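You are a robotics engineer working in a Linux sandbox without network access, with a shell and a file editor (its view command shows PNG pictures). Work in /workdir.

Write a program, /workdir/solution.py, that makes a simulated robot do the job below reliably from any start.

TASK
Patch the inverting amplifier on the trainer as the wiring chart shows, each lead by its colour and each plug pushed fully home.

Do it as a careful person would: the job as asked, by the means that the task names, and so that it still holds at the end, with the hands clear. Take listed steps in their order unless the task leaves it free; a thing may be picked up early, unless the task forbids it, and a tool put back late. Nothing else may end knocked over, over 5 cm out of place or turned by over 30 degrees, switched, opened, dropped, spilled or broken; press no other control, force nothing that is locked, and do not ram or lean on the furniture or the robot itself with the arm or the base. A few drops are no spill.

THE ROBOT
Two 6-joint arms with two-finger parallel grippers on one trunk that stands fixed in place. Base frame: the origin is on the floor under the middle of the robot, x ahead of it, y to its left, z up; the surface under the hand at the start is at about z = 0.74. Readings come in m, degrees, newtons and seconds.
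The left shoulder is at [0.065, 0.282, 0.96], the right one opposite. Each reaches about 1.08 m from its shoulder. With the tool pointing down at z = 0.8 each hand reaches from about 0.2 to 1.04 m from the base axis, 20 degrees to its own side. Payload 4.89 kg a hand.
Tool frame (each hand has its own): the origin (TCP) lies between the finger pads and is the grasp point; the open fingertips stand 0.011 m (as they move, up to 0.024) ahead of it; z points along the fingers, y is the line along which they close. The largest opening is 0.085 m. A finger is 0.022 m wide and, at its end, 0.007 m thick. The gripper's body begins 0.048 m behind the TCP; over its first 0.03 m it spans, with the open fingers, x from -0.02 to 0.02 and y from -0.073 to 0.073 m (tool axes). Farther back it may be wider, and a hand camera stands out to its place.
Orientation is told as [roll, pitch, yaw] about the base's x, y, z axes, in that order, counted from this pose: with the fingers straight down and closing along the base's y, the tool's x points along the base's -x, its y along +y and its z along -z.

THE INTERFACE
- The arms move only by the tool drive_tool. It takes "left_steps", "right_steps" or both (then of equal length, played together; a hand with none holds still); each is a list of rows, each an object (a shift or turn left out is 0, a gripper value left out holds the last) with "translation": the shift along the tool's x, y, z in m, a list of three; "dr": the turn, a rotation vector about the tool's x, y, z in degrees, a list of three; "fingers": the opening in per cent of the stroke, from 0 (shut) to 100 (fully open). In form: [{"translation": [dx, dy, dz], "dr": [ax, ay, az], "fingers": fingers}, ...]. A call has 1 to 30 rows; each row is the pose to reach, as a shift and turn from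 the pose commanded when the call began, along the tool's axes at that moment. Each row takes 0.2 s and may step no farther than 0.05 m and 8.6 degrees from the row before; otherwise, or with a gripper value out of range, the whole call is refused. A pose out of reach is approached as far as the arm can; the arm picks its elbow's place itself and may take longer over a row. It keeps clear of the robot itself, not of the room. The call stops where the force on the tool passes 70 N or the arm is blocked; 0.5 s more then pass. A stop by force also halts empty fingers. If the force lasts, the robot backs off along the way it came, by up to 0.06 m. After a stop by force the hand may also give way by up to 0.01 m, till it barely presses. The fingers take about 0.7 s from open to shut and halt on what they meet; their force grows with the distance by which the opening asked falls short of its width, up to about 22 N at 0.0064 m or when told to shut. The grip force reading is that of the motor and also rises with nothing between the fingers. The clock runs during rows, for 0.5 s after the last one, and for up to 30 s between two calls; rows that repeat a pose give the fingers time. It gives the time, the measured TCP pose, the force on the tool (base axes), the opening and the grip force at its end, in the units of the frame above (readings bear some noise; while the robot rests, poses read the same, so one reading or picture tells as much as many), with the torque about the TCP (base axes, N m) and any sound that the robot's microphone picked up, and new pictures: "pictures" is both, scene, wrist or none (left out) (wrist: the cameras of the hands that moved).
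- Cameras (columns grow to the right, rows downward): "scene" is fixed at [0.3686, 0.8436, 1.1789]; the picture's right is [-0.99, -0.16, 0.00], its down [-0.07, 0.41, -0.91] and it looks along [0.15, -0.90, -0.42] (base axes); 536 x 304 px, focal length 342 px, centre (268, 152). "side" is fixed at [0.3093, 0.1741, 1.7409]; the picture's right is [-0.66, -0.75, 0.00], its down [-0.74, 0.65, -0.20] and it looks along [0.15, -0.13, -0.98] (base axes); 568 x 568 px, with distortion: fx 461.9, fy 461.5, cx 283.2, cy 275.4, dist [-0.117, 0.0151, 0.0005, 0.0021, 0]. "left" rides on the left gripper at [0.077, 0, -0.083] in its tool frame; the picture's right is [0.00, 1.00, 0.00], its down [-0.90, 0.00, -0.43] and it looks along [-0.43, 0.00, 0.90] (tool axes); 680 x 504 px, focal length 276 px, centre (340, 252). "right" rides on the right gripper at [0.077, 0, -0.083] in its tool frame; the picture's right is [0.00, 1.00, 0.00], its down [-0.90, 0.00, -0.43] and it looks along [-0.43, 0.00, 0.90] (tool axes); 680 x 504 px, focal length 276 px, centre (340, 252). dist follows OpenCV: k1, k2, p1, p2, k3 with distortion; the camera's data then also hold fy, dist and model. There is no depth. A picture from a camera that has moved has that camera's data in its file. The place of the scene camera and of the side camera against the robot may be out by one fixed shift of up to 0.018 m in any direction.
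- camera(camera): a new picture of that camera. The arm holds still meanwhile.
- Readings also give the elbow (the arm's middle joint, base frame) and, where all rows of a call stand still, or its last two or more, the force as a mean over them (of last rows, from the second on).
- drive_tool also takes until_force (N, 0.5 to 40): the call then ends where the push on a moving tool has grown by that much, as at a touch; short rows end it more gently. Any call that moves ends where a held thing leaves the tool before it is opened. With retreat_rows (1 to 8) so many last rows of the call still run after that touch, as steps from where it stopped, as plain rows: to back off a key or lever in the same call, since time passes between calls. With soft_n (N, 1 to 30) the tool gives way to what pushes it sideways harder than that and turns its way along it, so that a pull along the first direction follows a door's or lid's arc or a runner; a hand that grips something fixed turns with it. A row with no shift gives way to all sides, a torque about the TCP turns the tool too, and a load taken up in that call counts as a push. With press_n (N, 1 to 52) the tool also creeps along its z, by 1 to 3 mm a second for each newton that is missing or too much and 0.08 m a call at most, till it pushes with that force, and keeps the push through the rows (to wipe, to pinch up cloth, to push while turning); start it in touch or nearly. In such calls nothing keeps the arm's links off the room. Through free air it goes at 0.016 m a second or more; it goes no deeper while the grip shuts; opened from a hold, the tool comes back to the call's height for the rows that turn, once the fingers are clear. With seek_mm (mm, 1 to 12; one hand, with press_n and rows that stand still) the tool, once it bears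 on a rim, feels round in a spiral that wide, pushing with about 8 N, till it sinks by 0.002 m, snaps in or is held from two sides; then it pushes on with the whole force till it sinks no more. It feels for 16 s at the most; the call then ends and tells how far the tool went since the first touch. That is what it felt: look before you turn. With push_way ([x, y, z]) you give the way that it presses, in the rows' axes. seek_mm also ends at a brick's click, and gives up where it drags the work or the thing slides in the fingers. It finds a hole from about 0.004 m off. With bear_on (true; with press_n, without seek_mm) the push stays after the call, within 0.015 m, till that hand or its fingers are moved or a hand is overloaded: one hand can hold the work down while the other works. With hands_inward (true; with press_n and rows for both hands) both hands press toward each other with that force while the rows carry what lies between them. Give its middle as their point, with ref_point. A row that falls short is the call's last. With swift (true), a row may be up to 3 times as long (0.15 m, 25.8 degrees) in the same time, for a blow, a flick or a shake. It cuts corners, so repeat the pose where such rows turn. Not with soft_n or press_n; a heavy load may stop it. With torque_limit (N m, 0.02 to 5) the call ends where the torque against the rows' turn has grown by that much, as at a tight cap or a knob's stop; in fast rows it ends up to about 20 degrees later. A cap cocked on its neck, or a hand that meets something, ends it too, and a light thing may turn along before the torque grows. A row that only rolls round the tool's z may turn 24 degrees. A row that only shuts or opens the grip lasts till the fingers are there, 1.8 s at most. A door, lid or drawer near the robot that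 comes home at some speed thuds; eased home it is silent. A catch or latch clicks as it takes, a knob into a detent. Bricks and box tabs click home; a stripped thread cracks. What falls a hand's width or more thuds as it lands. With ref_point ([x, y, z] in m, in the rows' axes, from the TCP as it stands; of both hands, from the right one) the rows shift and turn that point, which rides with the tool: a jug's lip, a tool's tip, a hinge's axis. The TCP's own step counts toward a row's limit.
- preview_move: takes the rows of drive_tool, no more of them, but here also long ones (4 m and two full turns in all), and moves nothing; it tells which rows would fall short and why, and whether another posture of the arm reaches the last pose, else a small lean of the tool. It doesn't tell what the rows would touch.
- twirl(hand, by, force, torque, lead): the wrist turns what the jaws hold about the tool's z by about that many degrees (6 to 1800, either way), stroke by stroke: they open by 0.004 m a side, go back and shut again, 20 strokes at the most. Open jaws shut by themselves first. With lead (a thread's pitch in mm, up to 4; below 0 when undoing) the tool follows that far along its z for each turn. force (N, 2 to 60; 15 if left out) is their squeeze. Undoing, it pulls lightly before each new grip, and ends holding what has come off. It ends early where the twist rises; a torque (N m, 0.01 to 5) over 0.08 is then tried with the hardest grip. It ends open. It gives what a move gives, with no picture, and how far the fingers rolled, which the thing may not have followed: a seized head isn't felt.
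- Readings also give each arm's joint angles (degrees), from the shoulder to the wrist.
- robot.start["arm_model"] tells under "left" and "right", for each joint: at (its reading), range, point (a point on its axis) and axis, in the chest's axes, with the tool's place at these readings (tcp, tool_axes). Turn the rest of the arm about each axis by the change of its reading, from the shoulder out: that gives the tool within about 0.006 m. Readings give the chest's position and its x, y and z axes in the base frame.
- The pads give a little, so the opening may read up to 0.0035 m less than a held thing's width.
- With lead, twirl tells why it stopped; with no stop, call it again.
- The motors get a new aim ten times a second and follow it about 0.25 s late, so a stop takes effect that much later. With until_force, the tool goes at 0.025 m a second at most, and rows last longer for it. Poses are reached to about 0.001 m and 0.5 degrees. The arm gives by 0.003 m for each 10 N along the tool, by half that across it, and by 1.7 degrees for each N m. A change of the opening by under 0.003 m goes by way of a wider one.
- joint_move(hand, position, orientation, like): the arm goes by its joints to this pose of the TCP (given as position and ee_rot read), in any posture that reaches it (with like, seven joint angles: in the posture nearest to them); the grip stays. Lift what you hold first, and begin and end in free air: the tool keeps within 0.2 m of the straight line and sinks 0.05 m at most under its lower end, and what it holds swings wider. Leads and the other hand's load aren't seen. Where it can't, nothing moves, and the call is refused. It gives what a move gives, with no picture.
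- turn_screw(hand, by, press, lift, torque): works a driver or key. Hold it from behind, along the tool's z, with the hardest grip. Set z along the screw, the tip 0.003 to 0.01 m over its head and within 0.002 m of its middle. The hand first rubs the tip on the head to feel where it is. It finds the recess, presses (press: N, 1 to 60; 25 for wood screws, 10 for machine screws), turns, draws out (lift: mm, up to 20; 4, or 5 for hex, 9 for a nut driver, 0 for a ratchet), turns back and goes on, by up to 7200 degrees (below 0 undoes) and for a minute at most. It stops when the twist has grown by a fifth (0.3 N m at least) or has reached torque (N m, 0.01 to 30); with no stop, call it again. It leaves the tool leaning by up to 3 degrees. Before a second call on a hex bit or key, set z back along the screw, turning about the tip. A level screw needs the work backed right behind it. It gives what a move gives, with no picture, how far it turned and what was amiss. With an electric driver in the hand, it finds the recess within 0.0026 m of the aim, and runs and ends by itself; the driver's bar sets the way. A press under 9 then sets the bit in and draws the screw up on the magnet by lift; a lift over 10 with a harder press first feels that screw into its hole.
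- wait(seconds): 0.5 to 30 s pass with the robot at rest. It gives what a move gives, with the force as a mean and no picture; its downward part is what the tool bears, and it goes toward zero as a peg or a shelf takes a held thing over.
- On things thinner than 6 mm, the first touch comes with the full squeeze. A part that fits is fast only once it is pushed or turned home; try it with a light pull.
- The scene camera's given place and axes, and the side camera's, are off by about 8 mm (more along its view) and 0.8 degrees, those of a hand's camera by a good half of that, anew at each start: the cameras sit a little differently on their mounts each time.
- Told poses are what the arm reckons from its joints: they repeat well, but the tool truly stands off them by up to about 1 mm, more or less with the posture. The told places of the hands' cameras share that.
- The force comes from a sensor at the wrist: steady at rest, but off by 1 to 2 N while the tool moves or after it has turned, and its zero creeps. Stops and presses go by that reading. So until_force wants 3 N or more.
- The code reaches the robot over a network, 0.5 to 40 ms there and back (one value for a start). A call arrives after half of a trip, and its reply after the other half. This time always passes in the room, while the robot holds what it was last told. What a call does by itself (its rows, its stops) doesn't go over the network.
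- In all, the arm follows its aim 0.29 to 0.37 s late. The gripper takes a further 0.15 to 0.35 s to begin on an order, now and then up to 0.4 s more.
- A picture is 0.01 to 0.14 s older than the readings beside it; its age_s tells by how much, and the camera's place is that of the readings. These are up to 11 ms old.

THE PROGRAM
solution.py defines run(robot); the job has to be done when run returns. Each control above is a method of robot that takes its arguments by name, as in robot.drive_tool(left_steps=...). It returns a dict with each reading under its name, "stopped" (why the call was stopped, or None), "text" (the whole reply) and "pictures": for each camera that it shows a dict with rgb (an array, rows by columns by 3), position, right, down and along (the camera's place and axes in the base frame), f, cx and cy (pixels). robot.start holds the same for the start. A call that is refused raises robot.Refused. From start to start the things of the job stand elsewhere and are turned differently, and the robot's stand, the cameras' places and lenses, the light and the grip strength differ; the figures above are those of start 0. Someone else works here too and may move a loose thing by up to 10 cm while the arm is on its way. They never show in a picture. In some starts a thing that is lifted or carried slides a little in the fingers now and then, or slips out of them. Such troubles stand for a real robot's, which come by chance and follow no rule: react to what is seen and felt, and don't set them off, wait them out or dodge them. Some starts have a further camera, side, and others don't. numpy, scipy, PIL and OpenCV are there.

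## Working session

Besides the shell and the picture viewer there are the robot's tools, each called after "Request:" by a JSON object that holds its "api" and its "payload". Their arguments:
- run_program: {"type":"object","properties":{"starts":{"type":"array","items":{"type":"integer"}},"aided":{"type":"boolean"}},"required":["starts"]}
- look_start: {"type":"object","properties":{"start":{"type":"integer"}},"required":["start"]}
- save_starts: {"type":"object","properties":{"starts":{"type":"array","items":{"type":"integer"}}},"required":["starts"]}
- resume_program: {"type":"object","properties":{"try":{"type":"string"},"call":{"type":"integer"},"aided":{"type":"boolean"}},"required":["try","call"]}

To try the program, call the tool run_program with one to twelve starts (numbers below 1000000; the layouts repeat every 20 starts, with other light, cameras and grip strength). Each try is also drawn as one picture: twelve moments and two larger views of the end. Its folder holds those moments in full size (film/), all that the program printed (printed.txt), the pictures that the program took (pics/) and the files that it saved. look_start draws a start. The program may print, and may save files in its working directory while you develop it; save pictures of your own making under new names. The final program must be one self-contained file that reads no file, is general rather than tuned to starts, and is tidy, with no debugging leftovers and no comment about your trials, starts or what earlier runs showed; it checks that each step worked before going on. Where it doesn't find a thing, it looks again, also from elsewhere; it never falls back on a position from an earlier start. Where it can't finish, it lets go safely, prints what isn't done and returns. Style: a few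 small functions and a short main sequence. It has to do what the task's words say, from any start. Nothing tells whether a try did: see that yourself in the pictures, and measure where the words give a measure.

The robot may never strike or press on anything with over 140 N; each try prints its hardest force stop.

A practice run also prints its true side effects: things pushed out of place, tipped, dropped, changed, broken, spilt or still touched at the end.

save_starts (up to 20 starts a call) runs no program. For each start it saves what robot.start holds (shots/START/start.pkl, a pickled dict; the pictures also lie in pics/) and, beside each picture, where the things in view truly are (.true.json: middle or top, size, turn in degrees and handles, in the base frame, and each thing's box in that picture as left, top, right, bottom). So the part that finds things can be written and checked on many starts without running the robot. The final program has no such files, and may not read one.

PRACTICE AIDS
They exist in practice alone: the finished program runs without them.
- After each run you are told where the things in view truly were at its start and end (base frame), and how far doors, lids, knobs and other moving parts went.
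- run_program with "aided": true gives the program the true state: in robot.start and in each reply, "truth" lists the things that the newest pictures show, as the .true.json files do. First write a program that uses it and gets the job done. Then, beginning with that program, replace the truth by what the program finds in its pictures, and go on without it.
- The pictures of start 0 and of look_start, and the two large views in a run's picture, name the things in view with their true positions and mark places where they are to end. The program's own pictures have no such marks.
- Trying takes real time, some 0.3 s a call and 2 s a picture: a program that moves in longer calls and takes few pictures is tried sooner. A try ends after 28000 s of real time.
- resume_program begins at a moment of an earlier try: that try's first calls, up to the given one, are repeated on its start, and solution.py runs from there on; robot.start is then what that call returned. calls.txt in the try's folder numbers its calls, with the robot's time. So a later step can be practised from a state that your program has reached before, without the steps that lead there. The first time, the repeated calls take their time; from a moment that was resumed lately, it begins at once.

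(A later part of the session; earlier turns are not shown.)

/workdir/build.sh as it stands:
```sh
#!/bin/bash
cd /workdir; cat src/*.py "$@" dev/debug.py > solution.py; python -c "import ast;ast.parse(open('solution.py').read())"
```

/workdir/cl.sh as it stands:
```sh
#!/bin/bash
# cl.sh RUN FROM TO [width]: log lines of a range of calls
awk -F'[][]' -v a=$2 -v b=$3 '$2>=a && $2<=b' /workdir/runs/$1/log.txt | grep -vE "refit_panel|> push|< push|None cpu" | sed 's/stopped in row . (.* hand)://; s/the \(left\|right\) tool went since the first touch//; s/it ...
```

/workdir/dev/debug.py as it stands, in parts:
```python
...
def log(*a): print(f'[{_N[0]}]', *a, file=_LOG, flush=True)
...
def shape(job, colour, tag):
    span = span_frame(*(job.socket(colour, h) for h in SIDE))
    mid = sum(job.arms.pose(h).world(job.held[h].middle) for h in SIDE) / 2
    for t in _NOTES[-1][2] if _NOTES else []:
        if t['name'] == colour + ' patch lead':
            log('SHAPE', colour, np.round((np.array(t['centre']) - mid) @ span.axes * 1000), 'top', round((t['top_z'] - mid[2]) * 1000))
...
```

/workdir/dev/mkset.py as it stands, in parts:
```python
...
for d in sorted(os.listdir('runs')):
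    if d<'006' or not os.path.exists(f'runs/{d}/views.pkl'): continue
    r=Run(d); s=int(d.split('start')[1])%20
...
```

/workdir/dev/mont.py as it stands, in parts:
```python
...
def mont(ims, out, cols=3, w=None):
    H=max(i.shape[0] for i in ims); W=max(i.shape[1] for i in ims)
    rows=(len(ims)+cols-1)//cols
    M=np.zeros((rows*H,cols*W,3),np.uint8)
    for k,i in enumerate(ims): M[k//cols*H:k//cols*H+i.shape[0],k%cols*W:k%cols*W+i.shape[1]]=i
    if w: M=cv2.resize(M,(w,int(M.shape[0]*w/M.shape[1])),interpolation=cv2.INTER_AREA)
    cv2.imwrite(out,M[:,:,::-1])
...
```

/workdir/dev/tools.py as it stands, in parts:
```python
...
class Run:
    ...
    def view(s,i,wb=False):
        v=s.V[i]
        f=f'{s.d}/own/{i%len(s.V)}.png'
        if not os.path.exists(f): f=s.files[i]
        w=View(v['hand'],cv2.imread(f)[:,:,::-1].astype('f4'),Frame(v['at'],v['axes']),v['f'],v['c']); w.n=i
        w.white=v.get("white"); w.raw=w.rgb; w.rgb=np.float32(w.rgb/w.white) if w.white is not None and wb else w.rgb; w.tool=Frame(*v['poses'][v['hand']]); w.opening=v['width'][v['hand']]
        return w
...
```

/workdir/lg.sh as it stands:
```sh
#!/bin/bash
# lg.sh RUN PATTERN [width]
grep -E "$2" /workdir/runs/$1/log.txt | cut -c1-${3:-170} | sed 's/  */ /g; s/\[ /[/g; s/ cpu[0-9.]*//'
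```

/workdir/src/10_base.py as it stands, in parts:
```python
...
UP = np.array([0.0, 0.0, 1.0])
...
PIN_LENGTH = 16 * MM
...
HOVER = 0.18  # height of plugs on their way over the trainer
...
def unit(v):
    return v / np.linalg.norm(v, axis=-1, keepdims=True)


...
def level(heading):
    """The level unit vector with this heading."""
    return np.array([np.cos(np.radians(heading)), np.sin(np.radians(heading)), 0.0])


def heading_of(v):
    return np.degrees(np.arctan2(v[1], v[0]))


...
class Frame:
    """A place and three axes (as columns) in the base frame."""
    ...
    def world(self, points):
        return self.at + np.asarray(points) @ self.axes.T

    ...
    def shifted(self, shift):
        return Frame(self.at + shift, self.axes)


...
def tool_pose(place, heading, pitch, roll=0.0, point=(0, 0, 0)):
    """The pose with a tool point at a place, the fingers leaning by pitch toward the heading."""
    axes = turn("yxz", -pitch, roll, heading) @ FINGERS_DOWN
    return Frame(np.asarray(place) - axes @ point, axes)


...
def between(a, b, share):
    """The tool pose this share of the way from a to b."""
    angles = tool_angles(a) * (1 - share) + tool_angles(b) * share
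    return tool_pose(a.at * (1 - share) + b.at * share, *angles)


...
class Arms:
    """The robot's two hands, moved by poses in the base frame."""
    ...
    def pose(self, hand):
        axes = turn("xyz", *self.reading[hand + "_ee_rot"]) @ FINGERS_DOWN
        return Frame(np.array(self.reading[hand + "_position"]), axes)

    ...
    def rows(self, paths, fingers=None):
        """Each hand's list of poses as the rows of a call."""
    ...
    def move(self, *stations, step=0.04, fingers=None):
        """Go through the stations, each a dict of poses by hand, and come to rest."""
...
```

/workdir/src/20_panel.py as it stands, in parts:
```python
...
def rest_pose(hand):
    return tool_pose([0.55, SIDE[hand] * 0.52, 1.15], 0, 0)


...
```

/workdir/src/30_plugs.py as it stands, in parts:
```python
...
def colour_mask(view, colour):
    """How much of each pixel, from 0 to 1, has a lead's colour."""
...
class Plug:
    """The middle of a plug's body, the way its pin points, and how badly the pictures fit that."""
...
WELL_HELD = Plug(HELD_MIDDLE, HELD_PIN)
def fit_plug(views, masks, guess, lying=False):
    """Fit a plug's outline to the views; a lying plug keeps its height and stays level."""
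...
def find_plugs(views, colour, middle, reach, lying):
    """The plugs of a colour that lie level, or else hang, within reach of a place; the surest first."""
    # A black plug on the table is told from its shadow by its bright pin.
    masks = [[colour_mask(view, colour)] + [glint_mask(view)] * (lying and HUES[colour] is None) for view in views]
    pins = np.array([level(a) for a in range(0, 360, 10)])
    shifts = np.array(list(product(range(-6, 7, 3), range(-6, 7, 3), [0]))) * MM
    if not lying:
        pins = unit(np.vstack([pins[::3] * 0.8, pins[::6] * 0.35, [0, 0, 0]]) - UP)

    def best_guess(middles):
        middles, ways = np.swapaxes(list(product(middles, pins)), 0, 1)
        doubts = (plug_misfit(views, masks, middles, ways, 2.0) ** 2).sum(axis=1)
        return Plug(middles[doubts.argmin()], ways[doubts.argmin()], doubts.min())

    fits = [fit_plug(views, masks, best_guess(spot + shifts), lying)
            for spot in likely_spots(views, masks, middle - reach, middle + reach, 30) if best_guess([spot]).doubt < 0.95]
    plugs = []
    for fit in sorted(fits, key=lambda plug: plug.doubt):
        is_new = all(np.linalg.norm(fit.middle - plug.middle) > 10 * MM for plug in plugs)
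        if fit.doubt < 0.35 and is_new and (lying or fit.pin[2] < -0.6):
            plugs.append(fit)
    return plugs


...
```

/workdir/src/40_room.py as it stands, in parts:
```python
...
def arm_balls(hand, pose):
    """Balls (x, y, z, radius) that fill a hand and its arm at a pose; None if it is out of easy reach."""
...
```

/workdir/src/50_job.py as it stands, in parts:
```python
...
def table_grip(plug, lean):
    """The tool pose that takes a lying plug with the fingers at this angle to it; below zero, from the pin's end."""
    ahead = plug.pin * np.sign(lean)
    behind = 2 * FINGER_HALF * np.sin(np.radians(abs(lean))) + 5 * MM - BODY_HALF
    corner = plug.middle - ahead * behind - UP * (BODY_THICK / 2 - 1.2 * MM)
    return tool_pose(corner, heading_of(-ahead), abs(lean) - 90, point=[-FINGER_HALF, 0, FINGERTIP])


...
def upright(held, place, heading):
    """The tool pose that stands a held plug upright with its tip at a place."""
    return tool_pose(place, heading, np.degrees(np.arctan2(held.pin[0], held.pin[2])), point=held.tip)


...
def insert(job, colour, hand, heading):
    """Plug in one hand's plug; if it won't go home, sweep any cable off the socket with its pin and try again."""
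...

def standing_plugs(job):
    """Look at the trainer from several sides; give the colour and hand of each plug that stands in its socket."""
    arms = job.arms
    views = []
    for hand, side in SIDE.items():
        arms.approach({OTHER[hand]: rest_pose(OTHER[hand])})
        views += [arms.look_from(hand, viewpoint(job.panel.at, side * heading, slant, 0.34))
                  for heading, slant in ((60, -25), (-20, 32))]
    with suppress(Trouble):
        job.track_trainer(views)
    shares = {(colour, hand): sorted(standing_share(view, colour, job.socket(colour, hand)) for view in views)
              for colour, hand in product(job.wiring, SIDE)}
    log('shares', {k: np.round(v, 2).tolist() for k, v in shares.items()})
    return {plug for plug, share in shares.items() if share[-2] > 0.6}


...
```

View /workdir/v/m.png

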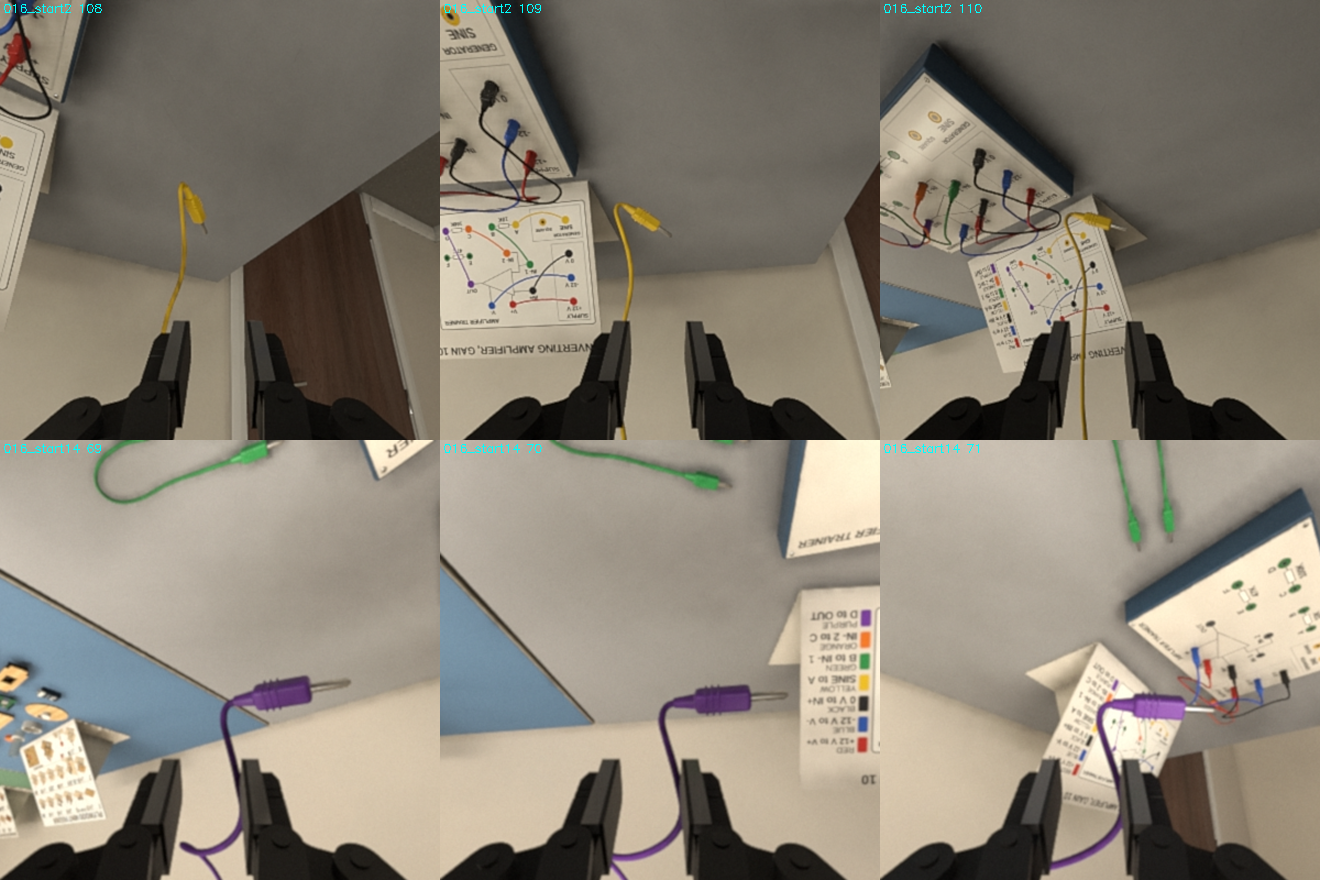

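```bash
cd /workdir && ./cl.sh 016_start1 232 253 250 | grep -vE "> find|> take|> spot|> meet|! |pic"; ./cl.sh 016_start19 300 337 200 | grep -E "press_n|spring|low|INHAND|< spot|room"; ./cl.sh 016_start8 396 400 260 | grep -E "room|PREVIEW" | head -5; for s in 3 4 6 9; do ./lg.sh 016_start$s "spring" | head -14 | awk '{printf "%s/%s/%s ", $3,$5,$7}'; ./lg.sh 016_start$s " low " | head -14 | awk '{printf "%s ", $3}'; echo; done
```

```text
[234] t490 l [0.4469, 0.0566, 0.8416] F[0.3, 0.0, -0.3] w0.0143 
[235] t496 l [0.4488, 0.0565, 0.8205] F[-1.3, -0.1, 0.8] w0.0112 {'press_n': 16, 'seek_mm': 6} sank {'': [0.0013, 0.0003, -0.0066], 'heard': 'snap'}
[236] t497 l [0.4493, 0.0567, 0.8202] F[-5.2, 1.3, 27.3] w0.0112 
[237] t498 l [0.4489, 0.0565, 0.8205] F[-2.1, -0.2, 0.9] w0.0112 
[237] spring 0.3 sank 0.3 push 26 rest 0.1
[237] low 0.5
[237] > insert [., purple, right, -16.1]
[240] t500 r [0.308, 0.0254, 0.8417] F[0.2, 0.3, -0.3] w0.0139 
[241] t519 r [0.3024, 0.0268, 0.8203] F[-0.1, -2.1, 7.2] w0.0099 {'press_n': 16, 'seek_mm': 6} {'': [-0.006, 0.0014, -0.0004]}
[242] t520 r [0.3012, 0.028, 0.8171] F[-2.6, -4.4, 21.4] w0.0099 
[243] t521 r [0.3008, 0.028, 0.8159] F[-3.3, -4.8, 27.9] w0.0099 
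[244] t522 r [0.3013, 0.0279, 0.8164] F[-1.0, -0.7, 9.3] w0.0099 
[244] spring 0.5 sank 4.4 push 21 rest 2.1
[245] t525 r [0.3024, 0.0277, 0.858] F[0.3, 0.1, 0.2] w0.0099 {'until_force': 30} 
[248] t532 r [0.3223, 0.0246, 0.8384] F[0.8, 0.1, -0.5] w0.0099 
[249] t533 r [0.3081, 0.0248, 0.8417] F[-0.2, 0.2, -0.5] w0.0099 
[250] t552 r [0.309, 0.0314, 0.8163] F[-3.4, -0.4, 7.7] w0.0099 {'press_n': 16, 'seek_mm': 6} {'': [0.0011, 0.0062, -0.0002]}
[251] t553 r [0.3092, 0.0315, 0.816] F[-3.0, -4.8, 28.6] w0.0099 
[252] t554 r [0.3098, 0.0314, 0.8163] F[-1.0, -0.3, 7.6] w0.0099 
[252] spring 0.3 sank 0.3 push 21 rest -0.1
[253] t557 r [0.3109, 0.0309, 0.8588] F[-0.4, 1.3, 0.1] w0.0099 {'until_force': 30} 
[253] TROUBLE purple a plug does not go home
[302] INHAND left new ax/lat/face [-0.4 -0.1 0.5]
[303] INHAND right CHANGE ax/lat/face [-18.3 -5. -21.7]
[312] < spot_hanging P([ 0.4445 -0.3315 0.9408] [ 0.033 0.009 -0.999] d0.14) cpu0.5
[315] room 0.0121 (50, 50)
[316] INHAND right new ax/lat/face [ 3.9 0.2 -5.4]
[324] t689 l [0.4064, 0.0285, 0.8206] F[0.9, -1.0, 1.6] w0.0108 {'press_n': 16, 'seek_mm': 6} sank {'': [0.0001, -0.0001, -0.0162], 'heard': 'snap'}
[326] spring 0.3 sank 0.3 push 20 rest -1.4
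[326] low 0.5
[330] t710 r [0.3145, -0.05, 0.8378] F[-4.2, -2.5, 8.1] w0.0104 {'press_n': 16, 'seek_mm': 6} {'': [0.0, 0.0054, -0.0039]}
[330] INHAND right CHANGE ax/lat/face [ 0.5 -0.5 -7.2]
[336] t737 r [0.3135, -0.0511, 0.8338] F[-2.9, -3.5, 8.1] w0.0101 {'press_n': 16, 'seek_mm': 6} {'': [-0.0014, 0.0048, -0.0039]}
[336] INHAND right CHANGE ax/lat/face [-3.4 -0.1 -8.1]
[399] room -1.0001 (30, 30)
[399] room -1.0001 (30, 40)
[399] room -1.0001 (40, 30)
[399] room -1.0001 (40, 40)
[399] room -1.0005 (20, 30)
0.2/0.2/22 0.3/0.5/23 0.3/0.3/20 0.3/0.3/21 0.5/1.5/23 0.2/0.2/19 0.2/0.2/22 0.4/0.5/23 0.3/0.4/22 0.3/0.2/22 0.3/0.1/22 0.3/0.5/24 0.3/0.5/26 0.3/0.3/21 1.5 1.2 0.4 0.9 -0.8 0.7 0.7 0.1 0.3 0.1 0.8 1.1 0.4 0.9 
0.2/0.5/23 0.4/4.4/20 0.3/0.4/21 0.3/5.5/21 0.3/0.4/20 0.4/0.4/23 0.1/0.2/22 0.2/0.8/20 0.3/0.4/21 0.4/0.5/24 0.3/0.4/22 0.7/0.6/23 0.3/1.1/25 0.1/0.7/22 1.5 0.6 2.6 0.0 0.9 -2.0 2.2 1.1 2.3 0.9 2.9 -0.0 1.6 0.5 
0.1/0.3/20 0.3/0.5/20 0.3/0.4/20 0.2/0.3/20 0.5/0.8/21 0.3/0.3/20 0.2/0.2/22 0.3/1.4/21 0.4/0.5/23 0.2/0.5/21 0.2/0.3/20 0.4/0.7/21 0.3/0.4/23 0.2/0.4/20 0.9 0.8 2.0 0.2 1.9 1.3 0.9 1.7 2.8 0.4 1.4 0.7 1.4 -0.3 
0.3/0.3/20 0.3/0.4/21 0.3/0.4/23 0.3/0.3/21 0.3/0.4/20 0.3/3.6/23 0.2/0.2/20 0.3/0.3/23 0.3/0.4/20 0.3/4.4/21 0.2/0.3/23 0.1/0.5/22 0.3/0.5/24 0.3/0.4/22 -0.7 0.3 -1.8 -0.4 -1.2 0.3 1.9 -0.2 0.3 -0.9 1.4 1.4 0.4 0.5 
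```

```bash
cd /workdir && cat > dev/e8.py <<'E'
TRACE=[]
def run(robot):
    import time, pickle
    arms=Arms(robot)
    arms.move({'left': tool_pose([0.5,0.3,1.0],0,0),'right':rest_pose('right')},fingers=0.024)
    rng=np.random.default_rng(0); out=[]
    while len(out)<700:
        if len(out)%2:
            p=upright(WELL_HELD,np.array([rng.uniform(.25,.36),rng.uniform(.1,.3),.79+rng.choice([-PIN_LENGTH,HOVER])]),rng.uniform(-170,20))
        else:
            p=table_grip(Plug(np.array([rng.uniform(.21,.42),rng.uniform(.15,.5),.745]),level(rng.uniform(-130,-40))),rng.choice([35,55,70,90])).shifted(UP*rng.choice([0,0,0.1,0.25]))
        if arm_balls('left',p) is not None and rng.random()<0.8: continue
        r=robot.preview_move(**arms.rows({'left':[between(arms.pose('left'),p,0.5),p]}))
        out.append((len(out)%2,p.at,p.axes,r['text']))
    pickle.dump(out,open('prev.pkl','wb'))
E
./build.sh dev/e8.py; ./cl.sh 016_start1 254 345 200 | grep -E "press_n|INHAND|< spot|room|hang_out \["
```

```text
[254] > hang_out [., left, [ 0.4497 -0.1652 0.93 ]]
[279] < spot_hanging P([ 0.4737 -0.1393 0.9263] [ 0.63 0.202 -0.75 ] d0.18) cpu4.3
[282] room 0.012499999999999999 (20, 30)
[291] t637 l [0.4485, 0.0568, 0.8204] F[-1.1, 0.0, 1.0] w0.0109 {'press_n': 16, 'seek_mm': 6} sank {'': [0.0007, 0.0006, -0.0066], 'heard': 'snap'}
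[297] t660 r [0.303, 0.0261, 0.8242] F[0.2, -3.8, 7.0] w0.0099 {'press_n': 16, 'seek_mm': 6} {'': [-0.0064, 0.0011, 0.0001]}
[305] t691 r [0.3032, 0.0254, 0.8236] F[0.7, -4.0, 8.6] w0.0099 {'press_n': 16, 'seek_mm': 6} {'': [-0.0062, 0.0005, 0.0]}
[309] > hang_out [., left, [ 0.4499 -0.1651 0.93 ]]
[320] < spot_hanging P([ 0.463 -0.1465 0.9335] [ 0.722 -0.01 -0.692] d0.13) cpu1.8
[323] room 0.012499999999999999 (20, 30)
[332] t754 l [0.4485, 0.056, 0.8205] F[-1.4, 0.1, 2.3] w0.0109 {'press_n': 16, 'seek_mm': 6} sank {'': [0.0007, 0.0001, -0.0065], 'heard': 'snap'}
[338] t775 r [0.3044, 0.0206, 0.8352] F[3.2, -2.4, 7.2] w0.0099 {'press_n': 16, 'seek_mm': 6} {'': [-0.0039, -0.0043, -0.0008]}
[344] t802 r [0.3064, 0.0194, 0.8345] F[-1.1, -1.1, 8.0] w0.0099 {'press_n': 16, 'seek_mm': 6} {'': [-0.0015, -0.0055, -0.0009]}
```

Request:
{"api": "run_program", "payload": {"starts": [8], "aided": true}}

```text
start 8: the program ran to its end; ended at 29 s after 701 calls; force stops 0; side effects: none; picture: runs/017_start8/film.png
truly, at the start (base frame, m): red patch lead middle [0.484, -0.273, 0.742]; red patch plug middle [0.492, -0.169, 0.745], turned 79.0 degrees; red patch plug middle [0.527, -0.182, 0.745], turned 117.0 degrees; blue patch lead middle [0.423, 0.433, 0.743]; blue patch plug middle [0.354, 0.356, 0.745], turned 31.0 degrees; blue patch plug middle [0.389, 0.336, 0.745], turned -6.0 degrees; black patch lead middle [0.471, 0.464, 0.744]; black patch plug middle [0.443, 0.366, 0.745], turned -95.0 degrees; black patch plug middle [0.478, 0.361, 0.745], turned -170.0 degrees; yellow patch lead middle [0.26, 0.471, 0.742]; yellow patch plug middle [0.264, 0.368, 0.745], turned 112.0 degrees; yellow patch plug middle [0.303, 0.377, 0.745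], turned 97.0 degrees; green patch lead middle [0.411, -0.309, 0.742]; green patch plug middle [0.391, -0.197, 0.745], turned 91.0 degrees; green patch plug middle [0.432, -0.222, 0.745], turned -156.0 degrees; orange patch lead middle [0.517, 0.468, 0.742]
truly, at the end (base frame, m): red patch lead middle [0.484, -0.273, 0.742]; red patch plug middle [0.492, -0.169, 0.745], turned 79.0 degrees; red patch plug middle [0.527, -0.182, 0.745], turned 117.0 degrees; blue patch lead middle [0.423, 0.433, 0.743]; blue patch plug middle [0.354, 0.356, 0.745], turned 31.0 degrees; blue patch plug middle [0.389, 0.336, 0.745], turned -6.0 degrees; black patch lead middle [0.471, 0.464, 0.744]; black patch plug middle [0.443, 0.366, 0.745], turned -95.0 degrees; black patch plug middle [0.478, 0.361, 0.745], turned -170.0 degrees; yellow patch lead middle [0.26, 0.471, 0.742]; yellow patch plug middle [0.264, 0.368, 0.745], turned 112.0 degrees; yellow patch plug middle [0.303, 0.377, 0.745], turned 97.0 degrees; green patch lead middle [0.411, -0.309, 0.742]; green patch plug middle [0.391, -0.197, 0.745], turned 91.0 degrees; green patch plug middle [0.432, -0.222, 0.745], turned -156.0 degrees; orange patch lead middle [0.517, 0.468, 0.742]
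```

```bash
cd /workdir && cat > /tmp/t.py <<'E'
import sys,re; sys.path.insert(0,'/workdir/dev'); from tools import *
from collections import Counter
O=pickle.load(open('runs/017_start8/prev.pkl','rb'))
im=np.full((620,700,3),255,'u1'); C=Counter()
for k,at,ax,t in O:
    pose=Frame(at,ax); side=1; shoulder=np.array([0.06,.42,.96]); knuckle=pose.world([0,0,-.242]); radius=np.linalg.norm((knuckle-shoulder)[:2])
    why=(re.findall(r'row 2: ([^;]*);',t) or ['ok' if 'fall short' not in t else 'other'])[0]
    if radius<0.135: C['inside '+why[:22]]+=1; continue
    swing=heading_of(knuckle-shoulder)+np.degrees(np.arcsin(.134/radius)); across=level(swing+90); link=np.cross(ax[:,2],across)
    w=knuckle-.1*unit(link)+.134*across-shoulder; x=w@level(swing); z=w[2]; C[why[:30]]+=1
    col={'ok':(0,160,0)}.get(why,(255,0,0) if 'meet' in why else (0,0,255) if 'joint' in why else (0,0,0))
    cv2.circle(im,(int(200+x*1500),int(560-z*1500)),3,col,-1 if np.linalg.norm(link)>.35 and radius>0.17 else 1)
for r in (0.12,.15,.19): cv2.circle(im,(200,560),int(r*1500),(150,150,150),1)
for x in (0,.05,.1): cv2.line(im,(int(200+x*1500),0),(int(200+x*1500),620),(150,150,150))
print(C); cv2.imwrite('v/m2.png',im[:,:,::-1])
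E
python /tmp/t.py; python - <<'E'
import sys; sys.path.insert(0,'/workdir/dev'); from tools import *
r=Run('016_start1'); idx=[]
for c in (239,279,296,320,336):
    idx.append(max(i for i,v in enumerate(r.V) if v['call']<=c and v['hand']=='right'))
idx.insert(1,max(i for i,v in enumerate(r.V) if v['call']<=247 and v['hand']=='right'))
ims=[cv2.resize(r.im(i)[130:370,240:440],None,fx=1.29,fy=1.29) for i in idx]; mont(ims,'/workdir/v/m.png',3); print(idx)
a=cv2.imread('/workdir/v/m.png'); b=cv2.imread('/workdir/v/m2.png'); cv2.imwrite('/workdir/v/m.png',np.hstack([b,cv2.resize(a,(a.shape[1],620))]))
E
```

```text
Counter({"the arm would meet the robot's": 321, 'ok': 317, 'inside the arm would meet the': 51, "inside the arm can't take tha": 10, 'inside ok': 1})
[74, 76, 85, 91, 96, 102]
```

View /workdir/v/m.png

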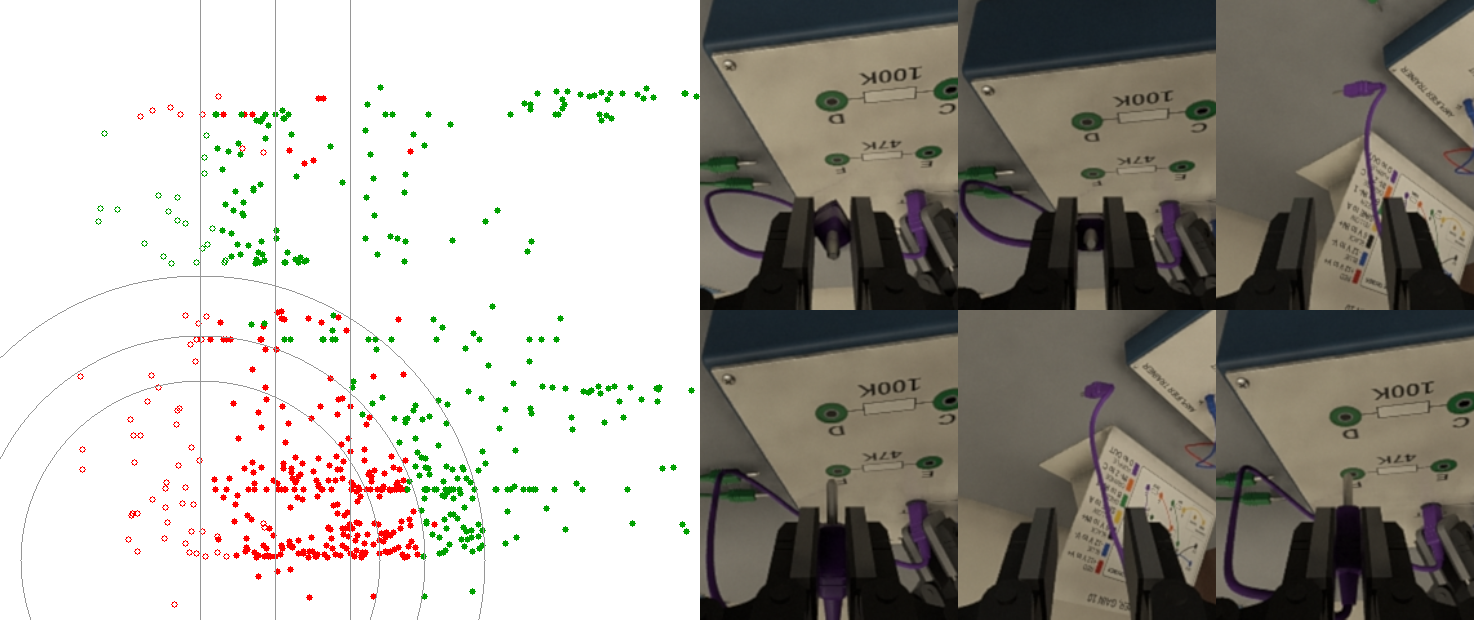

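```bash
cd /workdir && python - <<'E'
f='src/30_plugs.py'; s=open(f).read()
s=s.replace("pins = unit(np.vstack([pins[::3] * 0.8, pins[::6] * 0.35, [0, 0, 0]]) - UP)","pins = unit(np.vstack([-UP, *(pins[::3] - UP * dip for dip in (2.5, 1, 0.3, -0.3))]))")
s=s.replace(" and is_new and (lying or fit.pin[2] < -0.6):"," and is_new:")
open(f,'w').write(s)
E
cat > /tmp/t.py <<'E'
import sys,re; sys.path.insert(0,'/workdir/dev'); from tools import *
from multiprocessing import Pool
cv2.setNumThreads(1)
def f(d):
    if not os.path.exists(d+'/views.pkl'): return []
    r=Run(d); L=open(d+'/log.txt').read().splitlines(); o=[]
    for k,l in enumerate(L):
        if 'standing_plugs' in l: break
        m=re.search(r'> find_plugs \[\[V(\d+), V(\d+), V(\d+)\], (\w+), \[([^\]]*)\]',l)
        if not m: continue
        c=m.group(4); V=[r.view(int(m.group(i)),True) for i in (1,2,3)]; spot=np.array(m.group(5).split(),float)
        P=find_plugs(V,c,spot,np.array([.07,.07,.08]),False)
        if not P: continue
        p=P[0]; own=np.mean([fit_plug([v],[[colour_mask(v,c)]],p).doubt for v in V])
        ih=[x for x in L[k:k+22] if f'INHAND {V[0].hand} new' in x] if '< spot_hanging' in L[k+2] else []
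        w=[x for x in L[k:k+9] if 'drive' in x and re.search(r'w0.0[01]',x)]
        o.append((d[14:],V[0].n,c[:3],round(p.doubt,2),round(p.doubt-own,3),round(np.degrees(np.arccos(-p.pin[2]))),re.sub(' +',' ',ih[0].split('face')[1]) if ih else '',re.search(r'w0.0(\d*)',w[0]).group(1) if w else ''))
    return o
with Pool(2) as p: R=sum(p.map(f,sorted(glob.glob('runs/016*'))+['runs/014_start20']),[])
pickle.dump(R,open('/tmp/R.pkl','wb'))
a=np.array([x[3:6] for x in R]); print(len(R),np.percentile(a,[10,50,75,90],axis=0).T)
print('widths',sorted(int(x[7].ljust(3,'0')) for x in R if x[7]))
for x in R:
    if x[4]>0.012 or x[5]>15 or x[3]>0.11 or (x[6] and abs(np.array(x[6].strip(' []').split(),float)).max()>2): print(*x,end=' | ')
E
OMP_NUM_THREADS=1 python /tmp/t.py
```

```text
108 [[  0.05     0.07     0.12     0.15  ]
 [  0.005    0.0275   0.0428   0.0623]
 [  2.       3.      51.     107.    ]]
widths [99, 99, 100, 100, 108, 108, 108, 108, 108, 108, 108, 108, 109, 112, 112, 112, 112, 112, 112, 112, 112, 112, 112, 112, 112, 112, 112, 112, 112, 112, 112, 112, 112, 112, 112, 112, 112, 112, 112, 112, 112, 112, 112, 112, 112, 112, 112, 112, 112, 112, 112, 112, 112, 112, 112, 112, 113, 113, 113, 113, 113, 141, 143, 143, 144, 144, 144, 144, 145, 145, 147, 147, 148, 148, 149, 149, 150]
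1 21 red 0.07 0.026 2  [ 0.5 -0.8 -1.9] 112 | 1 45 bla 0.06 0.014 5  [-0.8 -0.1 0.7] 112 | 1 57 pur 0.07 0.031 1  143 | 1 60 pur 0.16 0.102 74   | 1 63 pur 0.13 0.054 105   | 1 66 pur 0.12 0.032 109  143 | 1 77 pur 0.12 0.038 57   | 1 80 pur 0.16 0.035 119   | 1 83 pur 0.09 0.018 56  099 | 1 94 pur 0.11 0.032 51  099 | 1 108 pur 0.15 0.057 70   | 1 111 pur 0.15 0.056 73   | 1 114 pur 0.13 0.052 71   | 1 123 ora 0.07 0.013 4  15 | 1 135 gre 0.11 0.062 3  [ 0.3 -1. -1.5] 112 | 14 21 red 0.09 0.045 2  [-0.8 -0.1 2.7] 112 | 14 45 bla 0.07 0.026 8  [-1.7 -0.8 1.1] 112 | 14 57 pur 0.11 0.063 1  144 | 14 90 ora 0.29 0.029 107   | 14 93 ora 0.3 0.005 107   | 14 111 gre 0.16 0.107 6   | 14 114 gre 0.17 0.101 5   | 14 117 gre 0.16 0.078 6  [-2.4 0.8 1.8] 112 | 14 120 gre 0.13 0.082 2  [-0.7 -0.1 0.2] 148 | 14 132 yel 0.06 0.009 2  [ 2.4 0. -5.6] 144 | 14 135 yel 0.08 0.028 22   | 14 138 yel 0.1 0.039 23   | 2 21 red 0.06 0.022 3  [ 0.4 -0.2 -0.3] 108 | 2 33 blu 0.05 0.006 2  [ 1.5 0.5 -2.5] 112 | 2 45 bla 0.07 0.021 2  [ 0.4 0.4 -1.4] 112 | 2 57 pur 0.07 0.03 2  112 | 2 60 pur 0.07 0.023 2  149 | 2 84 gre 0.1 0.05 4  [-0.3 -0.1 1.6] 112 | 2 96 yel 0.06 0.008 3  [5.6 0.4 6.8] 144 | 2 99 yel 0.19 0.11 80   | 2 102 yel 0.14 0.036 109   | 2 105 yel 0.15 0.061 76   | 2 108 yel 0.14 0.033 105   | 2 111 yel 0.14 0.049 114   | 2 114 yel 0.13 0.042 109   | 2 117 yel 0.15 0.06 77   | 2 120 yel 0.14 0.036 111   | 2 123 yel 0.15 0.042 116   | 2 126 yel 0.2 0.07 43   | 2 129 yel 0.13 0.055 77   | 2 135 yel 0.07 0.025 68   | 2 138 yel 0.08 0.033 76  [ 4.3 0.3 -0.1] 149 | 3 21 red 0.07 0.027 2  [0.2 0.5 2.4] 112 | 3 36 blu 0.04 0.012 19  [0.2 0.2 0.1] 1 | 3 48 bla 0.07 0.009 2  [ 0.6 -0.8 -2.4] 112 | 3 60 pur 0.07 0.032 3  112 | 3 84 gre 0.11 0.056 3  [0.4 0.3 0.1] 112 | 4 21 red 0.07 0.031 3  [-0.6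 0.1 1.3] 112 | 4 45 bla 0.07 0.014 4  [ 2.2 0. -1.2] 112 | 4 57 pur 0.07 0.032 4  112 | 4 60 pur 0.07 0.034 10  148 | 4 84 gre 0.12 0.064 4  [-1.4 -0. 2.3] 1 | 4 96 yel 0.06 0.008 2  [ 1.3 -0.3 2.1] 112 | 6 19 red 0.07 0.022 2  [0.7 0.4 0.3] 112 | 6 31 blu 0.06 0.014 2  [1.3 0.4 0.7] 112 | 6 43 bla 0.08 0.022 2  [ 0.3 -0.3 0.3] 112 | 6 55 pur 0.06 0.025 3  108 | 6 67 ora 0.06 0.013 1  108 | 6 79 gre 0.09 0.049 4  [-0.1 0.3 1.7] 112 | 8 21 red 0.07 0.031 2  [ 0.2 0.7 -1.4] 112 | 8 45 bla 0.06 0.016 5  [-2.1 0.2 2. ] 112 | 8 57 pur 0.08 0.042 3  112 | 8 60 pur 0.07 0.03 3  147 | 8 84 gre 0.13 0.067 4  [ 0.4 0.9 -0.9] 112 | 8 99 yel 0.08 0.028 40  [ 6. -0.1 0.4] 141 | 8 102 yel 0.11 0.037 112   | 8 105 yel 0.09 0.022 115   | 8 108 yel 0.11 0.026 110   | 8 111 yel 0.19 0.048 51  112 | 9 21 red 0.08 0.032 2  [ 1.6 0.2 -0.8] 112 | 9 45 bla 0.07 0.017 2  [ 0.1 -0.7 -0. ] 112 | 9 57 pur 0.06 0.021 1  108 | 9 81 gre 0.09 0.042 3  [-0.6 0.5 1.7] 112 | 20 21 red 0.07 0.024 2  [-1.1 -0.3 -0.3] 113 | 20 33 blu 0.05 0.005 2  [ 1.2 0.4 -2.6] 113 | 20 45 bla 0.07 0.015 2  [-0.5 -0.3 -0.9] 108 | 20 57 pur 0.07 0.033 3  108 | 20 60 pur 0.05 0.017 3  145 | 20 85 ora 0.08 0.008 46   | 20 88 ora 0.08 0.021 50  145 | 20 102 gre 0.11 0.056 4   | 20 105 gre 0.12 0.065 3   | 20 108 gre 0.11 0.053 4  [-1.6 -0.3 1.5] 113 | 
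```

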